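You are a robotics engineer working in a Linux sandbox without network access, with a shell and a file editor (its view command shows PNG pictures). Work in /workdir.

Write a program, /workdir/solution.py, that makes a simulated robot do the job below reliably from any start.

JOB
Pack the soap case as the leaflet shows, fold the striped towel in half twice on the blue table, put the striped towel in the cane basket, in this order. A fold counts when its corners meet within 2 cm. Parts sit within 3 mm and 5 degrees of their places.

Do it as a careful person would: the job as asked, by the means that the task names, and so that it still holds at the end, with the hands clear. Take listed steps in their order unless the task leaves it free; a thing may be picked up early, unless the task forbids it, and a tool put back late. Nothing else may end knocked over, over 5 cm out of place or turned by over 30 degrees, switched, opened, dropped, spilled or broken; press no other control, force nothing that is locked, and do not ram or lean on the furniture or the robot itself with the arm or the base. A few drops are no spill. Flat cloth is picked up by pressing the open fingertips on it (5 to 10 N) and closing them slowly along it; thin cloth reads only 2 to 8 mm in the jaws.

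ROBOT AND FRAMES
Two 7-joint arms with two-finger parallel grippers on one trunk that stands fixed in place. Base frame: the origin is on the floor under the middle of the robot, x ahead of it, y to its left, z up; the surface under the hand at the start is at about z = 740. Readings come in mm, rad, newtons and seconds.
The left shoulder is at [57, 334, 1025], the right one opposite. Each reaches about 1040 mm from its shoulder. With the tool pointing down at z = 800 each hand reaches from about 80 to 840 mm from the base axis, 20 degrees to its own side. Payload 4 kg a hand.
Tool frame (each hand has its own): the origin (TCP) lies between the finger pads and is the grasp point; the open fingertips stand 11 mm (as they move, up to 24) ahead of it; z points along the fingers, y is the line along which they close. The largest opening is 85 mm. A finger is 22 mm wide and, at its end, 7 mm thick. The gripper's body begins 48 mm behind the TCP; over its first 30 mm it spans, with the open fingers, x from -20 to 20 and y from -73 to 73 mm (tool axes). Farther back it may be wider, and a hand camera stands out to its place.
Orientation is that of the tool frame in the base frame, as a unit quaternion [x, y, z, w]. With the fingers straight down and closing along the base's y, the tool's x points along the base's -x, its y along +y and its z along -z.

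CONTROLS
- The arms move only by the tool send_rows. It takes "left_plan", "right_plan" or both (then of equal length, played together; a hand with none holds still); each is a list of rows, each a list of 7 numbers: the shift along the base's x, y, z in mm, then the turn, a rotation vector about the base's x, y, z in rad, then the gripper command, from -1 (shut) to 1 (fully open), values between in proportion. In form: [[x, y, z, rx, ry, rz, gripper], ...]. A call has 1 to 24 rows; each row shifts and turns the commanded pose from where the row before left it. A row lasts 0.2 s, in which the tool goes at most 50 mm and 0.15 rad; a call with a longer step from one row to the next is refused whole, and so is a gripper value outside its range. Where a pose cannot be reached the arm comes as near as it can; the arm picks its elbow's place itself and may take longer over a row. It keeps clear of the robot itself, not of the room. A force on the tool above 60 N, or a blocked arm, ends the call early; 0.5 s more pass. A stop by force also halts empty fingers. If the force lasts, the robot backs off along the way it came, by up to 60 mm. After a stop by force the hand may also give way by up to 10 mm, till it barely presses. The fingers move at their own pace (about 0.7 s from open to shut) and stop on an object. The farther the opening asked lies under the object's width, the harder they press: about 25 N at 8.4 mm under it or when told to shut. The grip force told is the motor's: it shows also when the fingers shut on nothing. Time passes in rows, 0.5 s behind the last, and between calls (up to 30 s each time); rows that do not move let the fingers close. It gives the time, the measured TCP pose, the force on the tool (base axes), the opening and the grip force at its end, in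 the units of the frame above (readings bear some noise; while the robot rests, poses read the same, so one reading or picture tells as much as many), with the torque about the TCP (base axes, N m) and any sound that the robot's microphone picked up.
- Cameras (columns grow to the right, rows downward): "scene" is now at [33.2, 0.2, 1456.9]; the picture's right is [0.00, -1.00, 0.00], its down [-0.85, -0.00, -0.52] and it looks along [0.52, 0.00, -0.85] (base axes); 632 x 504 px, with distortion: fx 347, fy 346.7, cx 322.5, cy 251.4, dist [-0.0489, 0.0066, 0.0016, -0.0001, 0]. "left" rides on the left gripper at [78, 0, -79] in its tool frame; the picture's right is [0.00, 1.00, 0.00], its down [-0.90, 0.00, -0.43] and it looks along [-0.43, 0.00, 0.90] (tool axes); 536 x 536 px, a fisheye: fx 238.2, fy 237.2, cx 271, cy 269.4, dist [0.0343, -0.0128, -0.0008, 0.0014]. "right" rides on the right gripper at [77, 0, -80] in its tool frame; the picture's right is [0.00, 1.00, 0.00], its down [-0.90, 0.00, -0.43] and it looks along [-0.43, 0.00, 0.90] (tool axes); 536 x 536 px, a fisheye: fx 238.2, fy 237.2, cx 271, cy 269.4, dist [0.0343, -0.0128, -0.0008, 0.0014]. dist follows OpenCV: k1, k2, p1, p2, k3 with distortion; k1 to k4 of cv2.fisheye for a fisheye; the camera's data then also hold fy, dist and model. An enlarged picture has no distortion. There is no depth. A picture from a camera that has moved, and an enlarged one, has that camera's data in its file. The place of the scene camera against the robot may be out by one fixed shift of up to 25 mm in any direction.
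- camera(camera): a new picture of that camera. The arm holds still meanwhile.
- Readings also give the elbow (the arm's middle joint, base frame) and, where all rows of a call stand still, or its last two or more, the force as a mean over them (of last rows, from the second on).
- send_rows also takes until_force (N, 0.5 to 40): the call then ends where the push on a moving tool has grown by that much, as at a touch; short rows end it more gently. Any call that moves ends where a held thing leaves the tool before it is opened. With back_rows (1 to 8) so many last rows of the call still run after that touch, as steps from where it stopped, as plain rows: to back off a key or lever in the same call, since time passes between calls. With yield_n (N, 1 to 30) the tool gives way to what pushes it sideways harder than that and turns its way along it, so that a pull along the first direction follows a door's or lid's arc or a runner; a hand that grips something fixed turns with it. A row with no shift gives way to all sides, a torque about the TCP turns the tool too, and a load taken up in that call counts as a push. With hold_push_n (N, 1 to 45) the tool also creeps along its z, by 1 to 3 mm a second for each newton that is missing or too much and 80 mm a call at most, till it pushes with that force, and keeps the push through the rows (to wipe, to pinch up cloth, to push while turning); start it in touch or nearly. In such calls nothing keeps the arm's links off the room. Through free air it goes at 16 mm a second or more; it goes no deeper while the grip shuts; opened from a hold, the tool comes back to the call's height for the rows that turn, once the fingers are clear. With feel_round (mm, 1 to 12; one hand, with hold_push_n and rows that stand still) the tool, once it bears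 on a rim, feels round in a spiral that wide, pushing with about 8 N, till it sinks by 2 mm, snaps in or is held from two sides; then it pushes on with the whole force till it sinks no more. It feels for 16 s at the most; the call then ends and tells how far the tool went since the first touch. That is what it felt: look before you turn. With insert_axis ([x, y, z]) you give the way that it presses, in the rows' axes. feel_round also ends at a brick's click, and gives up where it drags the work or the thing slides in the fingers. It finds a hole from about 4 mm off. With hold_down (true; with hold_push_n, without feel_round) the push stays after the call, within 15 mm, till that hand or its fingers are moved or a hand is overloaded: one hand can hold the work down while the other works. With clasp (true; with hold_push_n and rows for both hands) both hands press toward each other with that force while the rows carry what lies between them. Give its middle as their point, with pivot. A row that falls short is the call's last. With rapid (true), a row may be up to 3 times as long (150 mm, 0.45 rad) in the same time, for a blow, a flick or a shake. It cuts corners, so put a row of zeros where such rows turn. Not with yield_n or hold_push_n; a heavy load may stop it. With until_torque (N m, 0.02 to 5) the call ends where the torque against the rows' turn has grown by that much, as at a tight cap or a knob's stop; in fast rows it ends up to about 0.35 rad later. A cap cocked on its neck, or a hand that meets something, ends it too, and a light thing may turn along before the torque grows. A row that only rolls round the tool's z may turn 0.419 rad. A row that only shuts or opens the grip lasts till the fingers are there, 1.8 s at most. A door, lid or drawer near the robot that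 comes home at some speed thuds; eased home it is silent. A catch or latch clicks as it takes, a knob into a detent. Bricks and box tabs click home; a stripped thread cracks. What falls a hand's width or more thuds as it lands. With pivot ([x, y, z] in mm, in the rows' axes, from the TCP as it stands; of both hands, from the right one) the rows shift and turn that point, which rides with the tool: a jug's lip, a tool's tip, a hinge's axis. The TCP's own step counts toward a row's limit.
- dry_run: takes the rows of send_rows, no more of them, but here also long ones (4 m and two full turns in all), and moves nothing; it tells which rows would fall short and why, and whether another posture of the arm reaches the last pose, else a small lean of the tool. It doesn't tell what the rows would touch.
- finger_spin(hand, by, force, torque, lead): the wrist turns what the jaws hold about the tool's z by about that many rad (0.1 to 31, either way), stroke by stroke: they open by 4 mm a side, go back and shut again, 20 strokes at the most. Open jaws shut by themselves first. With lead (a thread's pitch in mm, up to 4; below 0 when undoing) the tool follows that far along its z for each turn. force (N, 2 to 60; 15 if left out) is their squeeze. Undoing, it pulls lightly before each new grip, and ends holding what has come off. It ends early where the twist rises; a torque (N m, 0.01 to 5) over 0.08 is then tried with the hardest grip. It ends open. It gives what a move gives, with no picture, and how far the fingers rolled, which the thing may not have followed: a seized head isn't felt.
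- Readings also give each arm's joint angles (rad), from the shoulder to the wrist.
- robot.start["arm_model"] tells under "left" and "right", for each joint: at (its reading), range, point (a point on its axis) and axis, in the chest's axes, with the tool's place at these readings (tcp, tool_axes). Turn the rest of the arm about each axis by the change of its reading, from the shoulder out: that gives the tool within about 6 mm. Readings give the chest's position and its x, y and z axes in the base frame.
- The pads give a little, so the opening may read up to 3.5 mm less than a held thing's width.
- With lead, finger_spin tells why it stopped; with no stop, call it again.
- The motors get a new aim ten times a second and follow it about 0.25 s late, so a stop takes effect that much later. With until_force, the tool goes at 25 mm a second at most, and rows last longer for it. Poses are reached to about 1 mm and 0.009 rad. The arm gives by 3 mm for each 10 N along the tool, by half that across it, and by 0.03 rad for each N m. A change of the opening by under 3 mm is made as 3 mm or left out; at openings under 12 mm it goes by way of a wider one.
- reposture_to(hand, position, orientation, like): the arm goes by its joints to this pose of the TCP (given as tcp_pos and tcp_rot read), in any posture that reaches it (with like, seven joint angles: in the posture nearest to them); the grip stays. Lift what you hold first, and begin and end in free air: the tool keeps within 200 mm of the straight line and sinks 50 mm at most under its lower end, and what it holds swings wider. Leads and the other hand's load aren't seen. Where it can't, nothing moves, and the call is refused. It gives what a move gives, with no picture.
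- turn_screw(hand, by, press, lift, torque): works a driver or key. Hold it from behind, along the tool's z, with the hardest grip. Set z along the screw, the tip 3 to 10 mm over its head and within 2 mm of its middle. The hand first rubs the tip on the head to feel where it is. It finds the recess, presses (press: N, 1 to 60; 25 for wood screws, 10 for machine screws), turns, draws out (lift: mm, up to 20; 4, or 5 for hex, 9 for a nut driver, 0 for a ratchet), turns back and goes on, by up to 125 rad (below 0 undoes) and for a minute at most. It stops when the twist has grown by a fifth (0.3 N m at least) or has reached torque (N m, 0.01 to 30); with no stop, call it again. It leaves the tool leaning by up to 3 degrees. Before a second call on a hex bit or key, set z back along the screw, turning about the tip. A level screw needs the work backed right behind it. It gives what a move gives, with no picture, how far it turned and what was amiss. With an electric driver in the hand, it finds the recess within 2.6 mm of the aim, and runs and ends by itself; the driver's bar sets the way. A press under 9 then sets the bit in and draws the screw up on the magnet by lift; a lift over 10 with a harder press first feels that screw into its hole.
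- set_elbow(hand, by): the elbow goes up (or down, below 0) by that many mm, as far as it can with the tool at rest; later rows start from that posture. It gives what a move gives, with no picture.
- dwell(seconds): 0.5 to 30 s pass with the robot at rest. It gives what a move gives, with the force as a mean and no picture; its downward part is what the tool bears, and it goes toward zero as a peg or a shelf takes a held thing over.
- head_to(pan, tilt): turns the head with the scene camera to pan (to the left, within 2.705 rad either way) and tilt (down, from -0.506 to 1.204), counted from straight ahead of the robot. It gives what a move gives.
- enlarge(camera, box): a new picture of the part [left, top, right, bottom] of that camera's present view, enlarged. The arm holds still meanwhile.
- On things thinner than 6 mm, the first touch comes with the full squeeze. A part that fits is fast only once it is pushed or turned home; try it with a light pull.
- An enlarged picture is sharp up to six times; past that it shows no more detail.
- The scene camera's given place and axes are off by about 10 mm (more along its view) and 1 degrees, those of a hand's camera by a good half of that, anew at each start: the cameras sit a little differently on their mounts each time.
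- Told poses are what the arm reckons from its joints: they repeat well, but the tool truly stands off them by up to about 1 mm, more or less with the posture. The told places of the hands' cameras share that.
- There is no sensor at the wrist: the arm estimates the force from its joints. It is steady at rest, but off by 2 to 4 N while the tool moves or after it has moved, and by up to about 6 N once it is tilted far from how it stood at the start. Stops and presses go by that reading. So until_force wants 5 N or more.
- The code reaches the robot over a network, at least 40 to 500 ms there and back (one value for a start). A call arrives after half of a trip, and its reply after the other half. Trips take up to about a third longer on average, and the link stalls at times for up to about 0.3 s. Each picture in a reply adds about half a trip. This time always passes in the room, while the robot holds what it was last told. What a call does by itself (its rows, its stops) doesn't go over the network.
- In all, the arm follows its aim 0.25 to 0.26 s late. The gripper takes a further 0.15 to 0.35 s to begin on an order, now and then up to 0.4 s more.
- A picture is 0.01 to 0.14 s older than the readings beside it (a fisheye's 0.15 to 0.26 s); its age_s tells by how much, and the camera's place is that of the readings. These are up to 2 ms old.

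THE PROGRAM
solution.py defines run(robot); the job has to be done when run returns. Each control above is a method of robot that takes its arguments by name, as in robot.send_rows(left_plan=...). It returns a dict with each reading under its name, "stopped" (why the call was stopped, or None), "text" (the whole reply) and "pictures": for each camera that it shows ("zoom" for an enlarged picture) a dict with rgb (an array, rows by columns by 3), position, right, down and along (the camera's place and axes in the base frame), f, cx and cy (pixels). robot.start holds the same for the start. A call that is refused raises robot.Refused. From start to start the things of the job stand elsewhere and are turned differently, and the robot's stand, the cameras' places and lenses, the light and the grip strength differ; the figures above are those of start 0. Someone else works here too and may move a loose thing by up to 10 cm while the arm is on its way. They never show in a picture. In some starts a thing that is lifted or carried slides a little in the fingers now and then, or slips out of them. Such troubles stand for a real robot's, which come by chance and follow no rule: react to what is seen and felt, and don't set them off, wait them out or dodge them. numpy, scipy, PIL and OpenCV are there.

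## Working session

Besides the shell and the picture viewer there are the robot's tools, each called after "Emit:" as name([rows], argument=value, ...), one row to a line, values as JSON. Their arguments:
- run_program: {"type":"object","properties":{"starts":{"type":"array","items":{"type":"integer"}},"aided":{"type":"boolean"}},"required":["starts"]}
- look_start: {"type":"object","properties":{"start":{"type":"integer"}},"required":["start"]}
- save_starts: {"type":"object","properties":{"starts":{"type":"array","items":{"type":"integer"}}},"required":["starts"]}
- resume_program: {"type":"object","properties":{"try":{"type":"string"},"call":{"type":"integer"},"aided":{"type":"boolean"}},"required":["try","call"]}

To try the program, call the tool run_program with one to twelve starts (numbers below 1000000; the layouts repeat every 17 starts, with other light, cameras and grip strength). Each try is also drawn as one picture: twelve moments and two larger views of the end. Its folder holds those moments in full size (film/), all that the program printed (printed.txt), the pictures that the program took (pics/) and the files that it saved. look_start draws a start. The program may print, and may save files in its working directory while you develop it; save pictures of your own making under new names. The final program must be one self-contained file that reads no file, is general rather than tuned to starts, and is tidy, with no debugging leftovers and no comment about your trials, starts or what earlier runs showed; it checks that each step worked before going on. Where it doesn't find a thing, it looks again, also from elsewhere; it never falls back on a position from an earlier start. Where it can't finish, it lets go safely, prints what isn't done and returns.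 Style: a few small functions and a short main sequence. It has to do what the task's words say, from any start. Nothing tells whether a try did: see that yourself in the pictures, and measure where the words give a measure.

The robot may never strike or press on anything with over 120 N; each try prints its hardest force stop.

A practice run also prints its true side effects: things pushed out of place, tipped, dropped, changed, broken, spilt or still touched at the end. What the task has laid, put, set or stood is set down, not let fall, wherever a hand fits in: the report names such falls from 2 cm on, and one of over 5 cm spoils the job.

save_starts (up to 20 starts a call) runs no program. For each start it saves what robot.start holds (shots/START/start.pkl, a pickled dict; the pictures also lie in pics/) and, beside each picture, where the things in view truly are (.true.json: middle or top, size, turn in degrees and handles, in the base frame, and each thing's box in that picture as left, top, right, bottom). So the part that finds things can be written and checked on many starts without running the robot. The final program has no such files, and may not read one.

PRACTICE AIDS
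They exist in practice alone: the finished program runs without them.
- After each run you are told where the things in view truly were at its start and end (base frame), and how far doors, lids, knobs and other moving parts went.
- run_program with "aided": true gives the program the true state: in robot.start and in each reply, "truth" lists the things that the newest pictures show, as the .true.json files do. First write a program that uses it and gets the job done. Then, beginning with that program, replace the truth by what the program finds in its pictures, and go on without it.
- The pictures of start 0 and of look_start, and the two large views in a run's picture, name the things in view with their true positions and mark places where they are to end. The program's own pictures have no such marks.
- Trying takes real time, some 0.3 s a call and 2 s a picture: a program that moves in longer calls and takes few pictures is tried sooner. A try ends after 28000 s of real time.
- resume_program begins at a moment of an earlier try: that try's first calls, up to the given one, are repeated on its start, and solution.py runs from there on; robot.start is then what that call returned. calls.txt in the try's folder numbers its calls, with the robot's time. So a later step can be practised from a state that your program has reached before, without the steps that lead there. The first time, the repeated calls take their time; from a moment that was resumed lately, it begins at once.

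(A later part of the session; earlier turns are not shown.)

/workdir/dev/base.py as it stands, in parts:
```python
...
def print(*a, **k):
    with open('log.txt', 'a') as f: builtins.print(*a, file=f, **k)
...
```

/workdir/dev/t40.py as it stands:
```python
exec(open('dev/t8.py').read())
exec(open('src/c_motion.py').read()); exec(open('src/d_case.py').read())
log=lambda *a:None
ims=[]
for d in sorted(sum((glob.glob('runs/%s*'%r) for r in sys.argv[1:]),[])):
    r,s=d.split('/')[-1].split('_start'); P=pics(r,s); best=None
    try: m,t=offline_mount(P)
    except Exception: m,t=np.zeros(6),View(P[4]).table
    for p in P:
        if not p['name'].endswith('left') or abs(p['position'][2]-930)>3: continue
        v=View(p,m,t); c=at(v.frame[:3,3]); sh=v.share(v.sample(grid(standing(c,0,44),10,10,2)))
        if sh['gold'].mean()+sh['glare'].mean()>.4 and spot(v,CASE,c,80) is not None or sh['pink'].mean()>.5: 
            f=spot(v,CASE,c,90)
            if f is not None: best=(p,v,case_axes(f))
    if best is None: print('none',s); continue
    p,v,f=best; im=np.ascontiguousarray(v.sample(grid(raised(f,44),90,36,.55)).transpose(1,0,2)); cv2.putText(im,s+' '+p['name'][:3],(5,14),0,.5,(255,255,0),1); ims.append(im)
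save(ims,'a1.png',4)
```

View /workdir/my/a1.png

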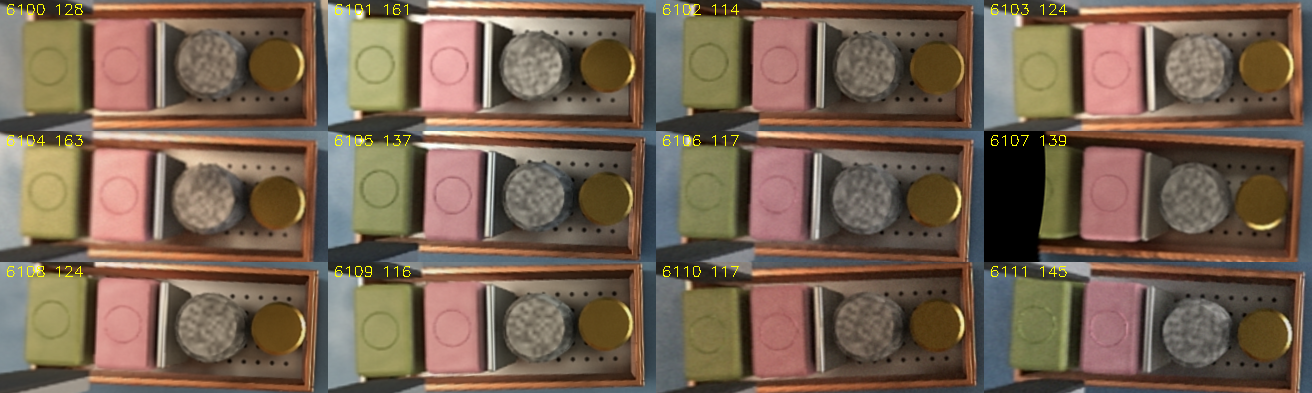

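Emit:
run_program(starts=[6112,6113,6114,6115,6116,6117,6118,6119,6120,6121,6122,6123])

```text
start 6112: the program ran to its end; ended at 397 s after 190 calls; force stops 0; side effects: none; picture: runs/092_start6112/film.png
truly, at the start (base frame, mm): copper soap case middle [604.0, 204.0, 756.0], turned -99.0 degrees; soap strainer middle [485.0, 214.0, 761.0], turned -100.0 degrees; laurel soap middle [537.0, 351.0, 757.0], turned -83.0 degrees; rose soap middle [580.0, 443.0, 757.0], turned 174.0 degrees; pumice stone middle [673.0, 423.0, 757.0], turned 94.0 degrees; henna pot middle [473.0, 421.0, 757.0], turned -168.0 degrees; copper case lid middle [751.0, 197.0, 769.0], turned -70.0 degrees; striped towel middle [649.0, -118.0, 741.0], its own corners [[498.0, 85.0, 741.0], [514.0, -316.0, 741.0], [791.0, -315.0, 741.0], [775.0, 85.0, 741.0]], 100% lying open; blue table top [750.0, -70.0, 740.0], turned -90.0 degrees; hamam basket top [635.0, -458.0, 745.0], turned -76.0 degrees
truly, at the end (base frame, mm): copper soap case middle [607.0, 198.0, 756.0], turned -99.0 degrees; soap strainer middle [608.0, 198.0, 765.0], turned -99.0 degrees; laurel soap middle [617.0, 258.0, 767.0], turned -99.0 degrees; copper case lid middle [607.0, 198.0, 791.0], turned -99.0 degrees; striped towel middle [646.0, -458.0, 752.0], its own corners [[533.0, -415.0, 746.0], [544.0, -421.0, 751.0], [539.0, -415.0, 748.0], [538.0, -424.0, 748.0]], 26% lying open; blue table top [750.0, -70.0, 740.0], turned -90.0 degrees; hamam basket top [635.0, -458.0, 745.0], turned -76.0 degrees; cane basket middle [635.0, -458.0, 760.0], turned -76.0 degrees
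The job is done.

start 6113: the program ran to its end; ended at 384 s after 181 calls; force stops 0; side effects: none; picture: runs/092_start6113/film.png
truly, at the start (base frame, mm): copper soap case middle [564.0, 225.0, 756.0], turned -99.0 degrees; soap strainer middle [462.0, 183.0, 761.0], turned -91.0 degrees; laurel soap middle [552.0, 416.0, 757.0], turned 91.0 degrees; rose soap middle [751.0, 452.0, 757.0], turned -118.0 degrees; pumice stone middle [632.0, 416.0, 757.0], turned -155.0 degrees; henna pot middle [432.0, 358.0, 757.0], turned 63.0 degrees; copper case lid middle [709.0, 248.0, 769.0], turned -86.0 degrees; striped towel middle [599.0, -112.0, 741.0], its own corners [[462.0, 100.0, 741.0], [453.0, -301.0, 741.0], [729.0, -318.0, 741.0], [739.0, 83.0, 741.0]], 100% lying open; blue table top [700.0, -70.0, 740.0], turned -90.0 degrees; hamam basket top [562.0, -477.0, 745.0], turned -104.0 degrees
truly, at the end (base frame, mm): copper soap case middle [567.0, 220.0, 756.0], turned -99.0 degrees; soap strainer middle [567.0, 220.0, 765.0], turned -99.0 degrees; laurel soap middle [577.0, 281.0, 767.0], turned 81.0 degrees; copper case lid middle [568.0, 219.0, 791.0], turned -99.0 degrees; striped towel middle [562.0, -475.0, 751.0], its own corners [[479.0, -390.0, 746.0], [485.0, -398.0, 751.0], [485.0, -390.0, 749.0], [478.0, -398.0, 748.0]], 26% lying open; blue table top [700.0, -70.0, 740.0], turned -90.0 degrees; hamam basket top [562.0, -477.0, 745.0], turned -104.0 degrees; cane basket middle [562.0, -477.0, 760.0], turned -104.0 degrees
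The job is done.

start 6114: the program ran to its end; ended at 438 s after 208 calls; force stops 0; side effects: none; picture: runs/092_start6114/film.png
truly, at the start (base frame, mm): copper soap case middle [589.0, 248.0, 756.0], turned -75.0 degrees; soap strainer middle [430.0, 254.0, 761.0], turned -122.0 degrees; laurel soap middle [397.0, 443.0, 757.0], turned -2.0 degrees; rose soap middle [580.0, 443.0, 757.0], turned -36.0 degrees; pumice stone middle [678.0, 500.0, 757.0], turned -173.0 degrees; henna pot middle [515.0, 385.0, 757.0], turned -86.0 degrees; copper case lid middle [729.0, 295.0, 769.0], turned 95.0 degrees; striped towel middle [579.0, -69.0, 741.0], its own corners [[418.0, 126.0, 741.0], [455.0, -274.0, 741.0], [731.0, -259.0, 741.0], [693.0, 139.0, 741.0]], 100% lying open; blue table top [700.0, -20.0, 740.0], turned -90.0 degrees; hamam basket top [614.0, -440.0, 745.0], turned -117.0 degrees; cane basket middle [614.0, -440.0, 760.0], turned -117.0 degrees
truly, at the end (base frame, mm): copper soap case middle [594.0, 246.0, 756.0], turned -75.0 degrees; soap strainer middle [593.0, 246.0, 765.0], turned -75.0 degrees; henna pot middle [610.0, 184.0, 767.0], turned -86.0 degrees; copper case lid middle [594.0, 245.0, 791.0], turned 105.0 degrees; striped towel middle [618.0, -441.0, 750.0], its own corners [[566.0, -334.0, 746.0], [566.0, -346.0, 751.0], [569.0, -339.0, 749.0], [559.0, -343.0, 748.0]], 27% lying open; blue table top [700.0, -20.0, 740.0], turned -90.0 degrees; hamam basket top [623.0, -445.0, 745.0], turned -120.0 degrees; cane basket middle [623.0, -445.0, 760.0], turned -120.0 degrees
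The job is done.

start 6115: the program ran to its end; ended at 454 s after 212 calls; force stops 0; side effects: none; picture: runs/092_start6115/film.png
truly, at the start (base frame, mm): copper soap case middle [561.0, 268.0, 756.0], turned -88.0 degrees; soap strainer middle [438.0, 326.0, 761.0], turned -87.0 degrees; laurel soap middle [561.0, 397.0, 757.0], turned -87.0 degrees; rose soap middle [515.0, 510.0, 757.0], turned -37.0 degrees; pumice stone middle [653.0, 439.0, 757.0], turned -3.0 degrees; henna pot middle [718.0, 461.0, 757.0], turned -87.0 degrees; copper case lid middle [671.0, 265.0, 769.0], turned -89.0 degrees; striped towel middle [604.0, -62.0, 741.0], its own corners [[438.0, 128.0, 741.0], [485.0, -270.0, 741.0], [761.0, -247.0, 741.0], [714.0, 151.0, 741.0]], 100% lying open; blue table top [700.0, -20.0, 740.0], turned -90.0 degrees; hamam basket top [653.0, -432.0, 745.0], turned -103.0 degrees
truly, at the end (base frame, mm): copper soap case middle [565.0, 265.0, 756.0], turned -87.0 degrees; rose soap middle [565.0, 286.0, 767.0], turned -88.0 degrees; copper case lid middle [566.0, 264.0, 791.0], turned -87.0 degrees; striped towel middle [659.0, -435.0, 750.0], its own corners [[573.0, -349.0, 746.0], [579.0, -364.0, 751.0], [577.0, -355.0, 749.0], [573.0, -360.0, 748.0]], 27% lying open; blue table top [700.0, -20.0, 740.0], turned -90.0 degrees; hamam basket top [653.0, -432.0, 745.0], turned -103.0 degrees; cane basket middle [653.0, -432.0, 760.0], turned -103.0 degrees
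Trying again: the rose soap has slipped out.
The job is done.

start 6116: the program ran to its end; ended at 347 s after 181 calls; force stops 0; side effects: none; picture: runs/092_start6116/film.png
truly, at the start (base frame, mm): copper soap case middle [553.0, 304.0, 756.0], turned -85.0 degrees; soap strainer middle [430.0, 349.0, 761.0], turned -88.0 degrees; laurel soap middle [608.0, 453.0, 757.0], turned 169.0 degrees; rose soap middle [679.0, 470.0, 757.0], turned -117.0 degrees; pumice stone middle [594.0, 539.0, 757.0], turned -21.0 degrees; henna pot middle [511.0, 464.0, 757.0], turned 57.0 degrees; copper case lid middle [670.0, 315.0, 769.0], turned -90.0 degrees; striped towel middle [594.0, -16.0, 741.0], its own corners [[430.0, 176.0, 741.0], [473.0, -223.0, 741.0], [749.0, -203.0, 741.0], [706.0, 195.0, 741.0]], 100% lying open; blue table top [700.0, 30.0, 740.0], turned -90.0 degrees; hamam basket top [562.0, -390.0, 745.0], turned -71.0 degrees
truly, at the end (base frame, mm): copper soap case middle [557.0, 301.0, 756.0], turned -84.0 degrees; soap strainer middle [556.0, 301.0, 765.0], turned -84.0 degrees; laurel soap middle [550.0, 363.0, 767.0], turned 96.0 degrees; henna pot middle [564.0, 238.0, 767.0], turned 49.0 degrees; copper case lid middle [558.0, 300.0, 791.0], turned -84.0 degrees; striped towel middle [563.0, -386.0, 751.0], its own corners [[447.0, -355.0, 746.0], [458.0, -360.0, 751.0], [452.0, -355.0, 749.0], [453.0, -360.0, 748.0]], 26% lying open; blue table top [700.0, 30.0, 740.0], turned -90.0 degrees; hamam basket top [562.0, -390.0, 745.0], turned -71.0 degrees; cane basket middle [562.0, -390.0, 760.0], turned -71.0 degrees
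The job is done.

start 6117: the program ran to its end; ended at 419 s after 197 calls; force stops 0; side effects: none; picture: runs/092_start6117/film.png
truly, at the start (base frame, mm): copper soap case middle [592.0, 254.0, 756.0], turned -84.0 degrees; soap strainer middle [454.0, 246.0, 761.0], turned -87.0 degrees; laurel soap middle [557.0, 419.0, 757.0], turned 50.0 degrees; rose soap middle [572.0, 507.0, 757.0], turned -144.0 degrees; pumice stone middle [659.0, 467.0, 757.0], turned 88.0 degrees; henna pot middle [437.0, 391.0, 757.0], turned 78.0 degrees; copper case lid middle [754.0, 284.0, 769.0], turned -83.0 degrees; striped towel middle [599.0, -44.0, 741.0], its own corners [[452.0, 162.0, 741.0], [460.0, -239.0, 741.0], [737.0, -244.0, 741.0], [729.0, 157.0, 741.0]], 100% lying open; blue table top [750.0, -20.0, 740.0], turned -90.0 degrees; hamam basket top [732.0, -414.0, 745.0], turned -101.0 degrees; cane basket middle [732.0, -414.0, 760.0], turned -101.0 degrees
truly, at the end (base frame, mm): copper soap case middle [596.0, 253.0, 756.0], turned -84.0 degrees; soap strainer middle [597.0, 253.0, 765.0], turned -84.0 degrees; laurel soap middle [591.0, 313.0, 767.0], turned 96.0 degrees; copper case lid middle [597.0, 252.0, 791.0], turned -84.0 degrees; striped towel middle [747.0, -404.0, 750.0], its own corners [[661.0, -322.0, 746.0], [665.0, -330.0, 751.0], [662.0, -323.0, 749.0], [661.0, -333.0, 748.0]], 27% lying open; blue table top [750.0, -20.0, 740.0], turned -90.0 degrees; hamam basket top [732.0, -414.0, 745.0], turned -101.0 degrees; cane basket middle [732.0, -414.0, 760.0], turned -101.0 degrees
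The job is done.

start 6118: the program ran to its end; ended at 404 s after 218 calls; force stops 0; side effects: none; picture: runs/092_start6118/film.png
truly, at the start (base frame, mm): copper soap case middle [604.0, 310.0, 756.0], turned -89.0 degrees; soap strainer middle [493.0, 261.0, 761.0], turned -92.0 degrees; laurel soap middle [717.0, 521.0, 757.0], turned 150.0 degrees; rose soap middle [499.0, 386.0, 757.0], turned -113.0 degrees; pumice stone middle [774.0, 414.0, 757.0], turned 88.0 degrees; henna pot middle [572.0, 513.0, 757.0], turned -79.0 degrees; copper case lid middle [748.0, 261.0, 769.0], turned -89.0 degrees; striped towel middle [652.0, -54.0, 741.0], its own corners [[501.0, 149.0, 741.0], [517.0, -252.0, 741.0], [794.0, -252.0, 741.0], [778.0, 149.0, 741.0]], 100% lying open; blue table top [750.0, -20.0, 740.0], turned -90.0 degrees; hamam basket top [651.0, -405.0, 745.0], turned -101.0 degrees; cane basket middle [651.0, -405.0, 760.0], turned -101.0 degrees
truly, at the end (base frame, mm): copper soap case middle [608.0, 306.0, 756.0], turned -89.0 degrees; soap strainer middle [609.0, 306.0, 765.0], turned -89.0 degrees; rose soap middle [608.0, 327.0, 767.0], turned -89.0 degrees; copper case lid middle [608.0, 305.0, 791.0], turned -89.0 degrees; striped towel middle [653.0, -400.0, 750.0], its own corners [[572.0, -311.0, 746.0], [577.0, -322.0, 751.0], [572.0, -316.0, 749.0], [572.0, -320.0, 748.0]], 27% lying open; blue table top [750.0, -20.0, 740.0], turned -90.0 degrees; hamam basket top [651.0, -405.0, 745.0], turned -101.0 degrees; cane basket middle [651.0, -405.0, 760.0], turned -101.0 degrees
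The job is done.

start 6119: the program ran to its end; ended at 377 s after 224 calls; force stops 0; side effects: none; picture: runs/092_start6119/film.png
truly, at the start (base frame, mm): copper soap case middle [591.0, 302.0, 756.0], turned -89.0 degrees; soap strainer middle [437.0, 235.0, 761.0], turned 119.0 degrees; laurel soap middle [458.0, 397.0, 757.0], turned 101.0 degrees; rose soap middle [537.0, 437.0, 757.0], turned 123.0 degrees; pumice stone middle [455.0, 482.0, 757.0], turned 86.0 degrees; henna pot middle [618.0, 509.0, 757.0], turned -173.0 degrees; copper case lid middle [708.0, 364.0, 769.0], turned -80.0 degrees; striped towel middle [587.0, -70.0, 741.0], its own corners [[445.0, 140.0, 741.0], [443.0, -262.0, 741.0], [720.0, -273.0, 741.0], [722.0, 127.0, 741.0]], 100% lying open; blue table top [700.0, -20.0, 740.0], turned -90.0 degrees; hamam basket top [577.0, -427.0, 745.0], turned -91.0 degrees
truly, at the end (base frame, mm): copper soap case middle [594.0, 299.0, 756.0], turned -89.0 degrees; soap strainer middle [594.0, 299.0, 765.0], turned 91.0 degrees; rose soap middle [594.0, 321.0, 767.0], turned 91.0 degrees; copper case lid middle [595.0, 299.0, 791.0], turned -89.0 degrees; striped towel middle [587.0, -427.0, 752.0], its own corners [[485.0, -366.0, 746.0], [491.0, -368.0, 751.0], [487.0, -366.0, 749.0], [494.0, -370.0, 748.0]], 27% lying open; blue table top [700.0, -20.0, 740.0], turned -90.0 degrees; hamam basket top [577.0, -427.0, 745.0], turned -91.0 degrees; cane basket middle [577.0, -427.0, 760.0], turned -91.0 degrees
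Trying again: the strainer has slipped out.
Trying again: the strainer is not in the jaws.
The job is done.

start 6120: the program ran to its end; ended at 382 s after 187 calls; force stops 0; side effects: none; picture: runs/092_start6120/film.png
truly, at the start (base frame, mm): copper soap case middle [551.0, 253.0, 756.0], turned -86.0 degrees; soap strainer middle [434.0, 226.0, 761.0], turned -87.0 degrees; laurel soap middle [609.0, 495.0, 757.0], turned 88.0 degrees; rose soap middle [688.0, 474.0, 757.0], turned 161.0 degrees; pumice stone middle [716.0, 380.0, 757.0], turned -65.0 degrees; henna pot middle [366.0, 207.0, 757.0], turned 81.0 degrees; copper case lid middle [733.0, 247.0, 769.0], turned -90.0 degrees; striped towel middle [547.0, -65.0, 741.0], its own corners [[410.0, 145.0, 748.0], [401.0, -255.0, 741.0], [678.0, -271.0, 741.0], [686.0, 130.0, 741.0]], 100% lying open; blue table top [700.0, -20.0, 740.0], turned -90.0 degrees; hamam basket top [604.0, -418.0, 745.0], turned -89.0 degrees; cane basket middle [604.0, -418.0, 760.0], turned -89.0 degrees
truly, at the end (base frame, mm): copper soap case middle [555.0, 249.0, 756.0], turned -86.0 degrees; soap strainer middle [555.0, 249.0, 765.0], turned -86.0 degrees; copper case lid middle [555.0, 248.0, 791.0], turned -86.0 degrees; striped towel middle [595.0, -405.0, 752.0], its own corners [[489.0, -353.0, 749.0], [496.0, -354.0, 753.0], [494.0, -351.0, 751.0], [493.0, -361.0, 750.0]], 26% lying open; blue table top [700.0, -20.0, 740.0], turned -90.0 degrees; hamam basket top [604.0, -418.0, 745.0], turned -89.0 degrees; cane basket middle [604.0, -418.0, 760.0], turned -89.0 degrees
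The job is done.

start 6121: the program ran to its end; ended at 360 s after 179 calls; force stops 0; side effects: none; picture: runs/092_start6121/film.png
truly, at the start (base frame, mm): copper soap case middle [564.0, 273.0, 756.0], turned -94.0 degrees; soap strainer middle [435.0, 306.0, 761.0], turned -103.0 degrees; laurel soap middle [773.0, 286.0, 757.0], turned 14.0 degrees; rose soap middle [566.0, 430.0, 757.0], turned -101.0 degrees; pumice stone middle [734.0, 440.0, 757.0], turned 49.0 degrees; henna pot middle [675.0, 502.0, 757.0], turned -1.0 degrees; copper case lid middle [678.0, 273.0, 769.0], turned -85.0 degrees; striped towel middle [596.0, -67.0, 741.0], its own corners [[427.0, 121.0, 741.0], [480.0, -276.0, 741.0], [756.0, -250.0, 741.0], [703.0, 147.0, 741.0]], 100% lying open; blue table top [700.0, -20.0, 740.0], turned -90.0 degrees; hamam basket top [542.0, -417.0, 745.0], turned -85.0 degrees; cane basket middle [542.0, -417.0, 760.0], turned -85.0 degrees
truly, at the end (base frame, mm): copper soap case middle [567.0, 268.0, 756.0], turned -93.0 degrees; soap strainer middle [567.0, 268.0, 765.0], turned -93.0 degrees; rose soap middle [569.0, 291.0, 767.0], turned -94.0 degrees; copper case lid middle [567.0, 268.0, 791.0], turned -94.0 degrees; striped towel middle [541.0, -414.0, 752.0], its own corners [[434.0, -359.0, 746.0], [444.0, -364.0, 751.0], [440.0, -358.0, 748.0], [439.0, -366.0, 748.0]], 26% lying open; blue table top [700.0, -20.0, 740.0], turned -90.0 degrees; hamam basket top [542.0, -417.0, 745.0], turned -85.0 degrees; cane basket middle [542.0, -417.0, 760.0], turned -85.0 degrees
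The job is done.

start 6122: the program ran to its end; ended at 345 s after 193 calls; force stops 0; side effects: none; picture: runs/092_start6122/film.png
truly, at the start (base frame, mm): copper soap case middle [592.0, 217.0, 756.0], turned -88.0 degrees; soap strainer middle [460.0, 210.0, 761.0], turned -83.0 degrees; laurel soap middle [662.0, 382.0, 757.0], turned -109.0 degrees; rose soap middle [531.0, 424.0, 757.0], turned -54.0 degrees; pumice stone middle [444.0, 364.0, 757.0], turned 18.0 degrees; henna pot middle [701.0, 439.0, 757.0], turned 90.0 degrees; copper case lid middle [752.0, 269.0, 769.0], turned -87.0 degrees; striped towel middle [599.0, -119.0, 741.0], its own corners [[448.0, 84.0, 741.0], [464.0, -317.0, 741.0], [742.0, -316.0, 741.0], [725.0, 84.0, 741.0]], 100% lying open; blue table top [750.0, -70.0, 740.0], turned -90.0 degrees; hamam basket top [655.0, -466.0, 745.0], turned -82.0 degrees
truly, at the end (base frame, mm): copper soap case middle [596.0, 212.0, 756.0], turned -87.0 degrees; soap strainer middle [596.0, 212.0, 765.0], turned -87.0 degrees; rose soap middle [595.0, 234.0, 767.0], turned -87.0 degrees; copper case lid middle [596.0, 212.0, 791.0], turned -88.0 degrees; striped towel middle [661.0, -449.0, 750.0], its own corners [[553.0, -394.0, 746.0], [562.0, -403.0, 751.0], [558.0, -395.0, 748.0], [556.0, -403.0, 748.0]], 27% lying open; blue table top [750.0, -70.0, 740.0], turned -90.0 degrees; hamam basket top [655.0, -466.0, 745.0], turned -82.0 degrees; cane basket middle [655.0, -466.0, 760.0], turned -82.0 degrees
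The job is done.

start 6123: the program ran to its end; ended at 392 s after 213 calls; force stops 0; side effects: none; picture: runs/092_start6123/film.png
truly, at the start (base frame, mm): copper soap case middle [598.0, 331.0, 756.0], turned -93.0 degrees; soap strainer middle [463.0, 303.0, 761.0], turned 115.0 degrees; laurel soap middle [531.0, 466.0, 757.0], turned -72.0 degrees; rose soap middle [514.0, 555.0, 757.0], turned -40.0 degrees; pumice stone middle [610.0, 552.0, 757.0], turned 90.0 degrees; henna pot middle [444.0, 484.0, 757.0], turned 111.0 degrees; copper case lid middle [746.0, 337.0, 769.0], turned -100.0 degrees; striped towel middle [653.0, -6.0, 741.0], its own corners [[502.0, 197.0, 741.0], [518.0, -204.0, 741.0], [796.0, -203.0, 741.0], [779.0, 197.0, 741.0]], 100% lying open; blue table top [750.0, 30.0, 740.0], turned -90.0 degrees; hamam basket top [573.0, -345.0, 745.0], turned -84.0 degrees; cane basket middle [573.0, -345.0, 760.0], turned -84.0 degrees
truly, at the end (base frame, mm): copper soap case middle [603.0, 334.0, 756.0], turned -93.0 degrees; soap strainer middle [604.0, 334.0, 765.0], turned 87.0 degrees; laurel soap middle [608.0, 395.0, 767.0], turned -93.0 degrees; rose soap middle [606.0, 356.0, 767.0], turned -93.0 degrees; copper case lid middle [604.0, 335.0, 791.0], turned -93.0 degrees; striped towel middle [582.0, -337.0, 752.0], its own corners [[477.0, -277.0, 746.0], [488.0, -286.0, 750.0], [482.0, -283.0, 748.0], [481.0, -286.0, 748.0]], 26% lying open; blue table top [750.0, 30.0, 740.0], turned -90.0 degrees; hamam basket top [573.0, -345.0, 745.0], turned -84.0 degrees; cane basket middle [573.0, -345.0, 760.0], turned -84.0 degrees
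Trying again: the strainer has slipped out.
The job is done.
```

```bash
cd /workdir && python3 dev/t40.py 092; cmp solution.py dev/final_091.py && echo same; python3 - <<'E'
import ast,re,itertools,numpy as np
src=open('/workdir/solution.py').read(); tree=ast.parse(src)
names=[n.id for n in ast.walk(tree) if isinstance(n,ast.Name) and isinstance(n.ctx,ast.Load)]+[n.attr for n in ast.walk(tree) if isinstance(n,ast.Attribute)]
defs=[n.name for n in ast.walk(tree) if isinstance(n,(ast.FunctionDef,ast.ClassDef))]+[t.id for n in tree.body if isinstance(n,ast.Assign) for x in n.targets for t in ast.walk(x) if isinstance(t,ast.Name)]
print('unused',[d for d in defs if d not in names])
print('files/truth',re.findall(r'open\(|truth|pickle|json|imread|imwrite|np\.save|np\.load|sleep',src))
print([l.strip() for l in src.split('\n') if 'print(' in l])
C={6112:[[533,-415,746],[544,-421,751],[539,-415,748],[538,-424,748]],6113:[[479,-390,746],[485,-398,751],[485,-390,749],[478,-398,748]],6114:[[566,-334,746],[566,-346,751],[569,-339,749],[559,-343,748]],6115:[[573,-349,746],[579,-364,751],[577,-355,749],[573,-360,748]],6116:[[447,-355,746],[458,-360,751],[452,-355,749],[453,-360,748]],6117:[[661,-322,746],[665,-330,751],[662,-323,749],[661,-333,748]],6118:[[572,-311,746],[577,-322,751],[572,-316,749],[572,-320,748]],6119:[[485,-366,746],[491,-368,751],[487,-366,749],[494,-370,748]],6120:[[489,-353,749],[496,-354,753],[494,-351,751],[493,-361,750]],6121:[[434,-359,746],[444,-364,751],[440,-358,748],[439,-366,748]],6122:[[553,-394,746],[562,-403,751],[558,-395,748],[556,-403,748]],6123:[[477,-277,746],[488,-286,750],[482,-283,748],[481,-286,748]],6103:[[509,-344,746],[516,-358,751],[513,-351,750],[510,-356,748]]}
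print({k:round(max(np.linalg.norm(np.subtract(a,b)) for a,b in itertools.combinations(v,2)),1) for k,v in C.items()})
E
grep -n '#' solution.py | grep -v '# -----' | cut -c1-150
```

```text
same
unused ['run', '__init__', '__init__']
files/truth []
["print(f'Trying again: {trouble}.')", "print(f'Trying again: {trouble}.')", "print(f'While withdrawing: {trouble}.')", "print(f'Stopped: {trouble}.')", 'print(f\'Not done: {"; ".join(left_to_do.values())}.\' if left_to_do else \'The job is done.\')']
{6112: np.float64(13.5), 6113: np.float64(11.2), 6114: np.float64(13.0), 6115: np.float64(16.9), 6116: np.float64(13.1), 6117: np.float64(11.2), 6118: np.float64(13.1), 6119: np.float64(10.0), 6120: np.float64(10.1), 6121: np.float64(12.2), 6122: np.float64(13.7), 6123: np.float64(14.8), 6103: np.float64(16.4)}
16:FARTHEST = 850  # the hands reach no farther ahead
89:# A part's frame lies in the middle of its underside, with x along its length. top is the height at which its footprint
90:# shows, span its width between the jaws and tips how high above its underside the fingers end.
106:# The leaflet: each part, in order, with its place in the case.
112:# Warmth and greenness (see chroma) of each material, counted from those of the table top.
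441:CLEAR = 75  # nothing that lies on the table reaches this high
586:ASIDE = ((0, 0, 0), (0, 0, 0), (-45, 30, 10), (20, -55, 10), (-45, -45, 30), (30, 55, 30), (0, 0, 0))  # out of a lamp's glare
587:ROLL_YAW = 1.7  # the wrist has room to lean the hand far over at this yaw
602:    if part.length == part.width and .35 < met <= .5:  # a sheen on the table weakens the contrast in colour
1111:KNUCKLES = 23  # the room that the closing fingers need between their middle and the soap case
1112:SLANT = -.24  # of the towel after its first fold; the far forearm then passes the near wrist
1113:COVER = 4  # how far the left fingers reach onto the lower hem for the second fold
1114:BAND = 47  # from the towel's end to the middle of its broad stripe
1115:OVERHANG = 40  # how far the folded towel is pushed out over the table's edge to be taken by its faces
1116:PITCH = .65  # of the fingers that shut on it, below level
1117:FOUR_LAYERS = 3.4  # the least opening that they read then
```

View /workdir/my/a1.png

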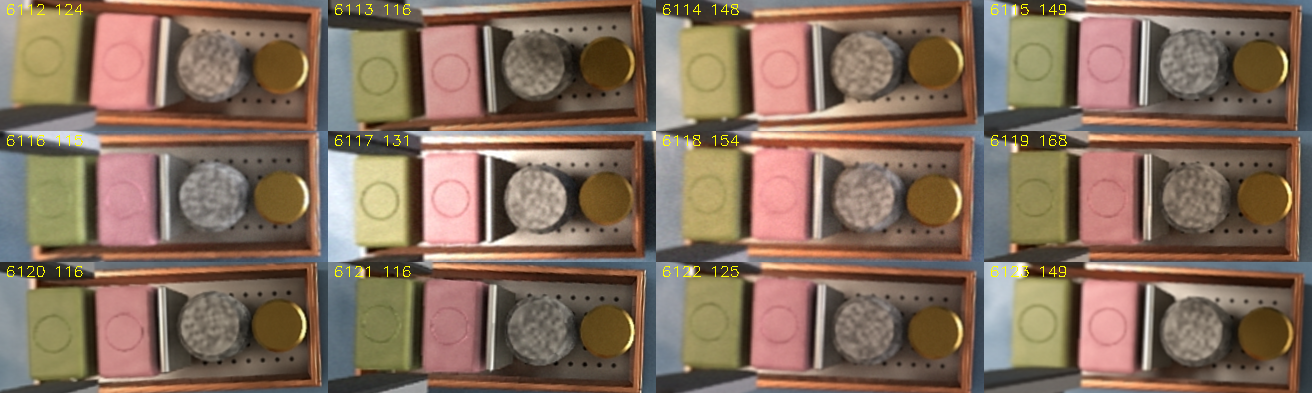

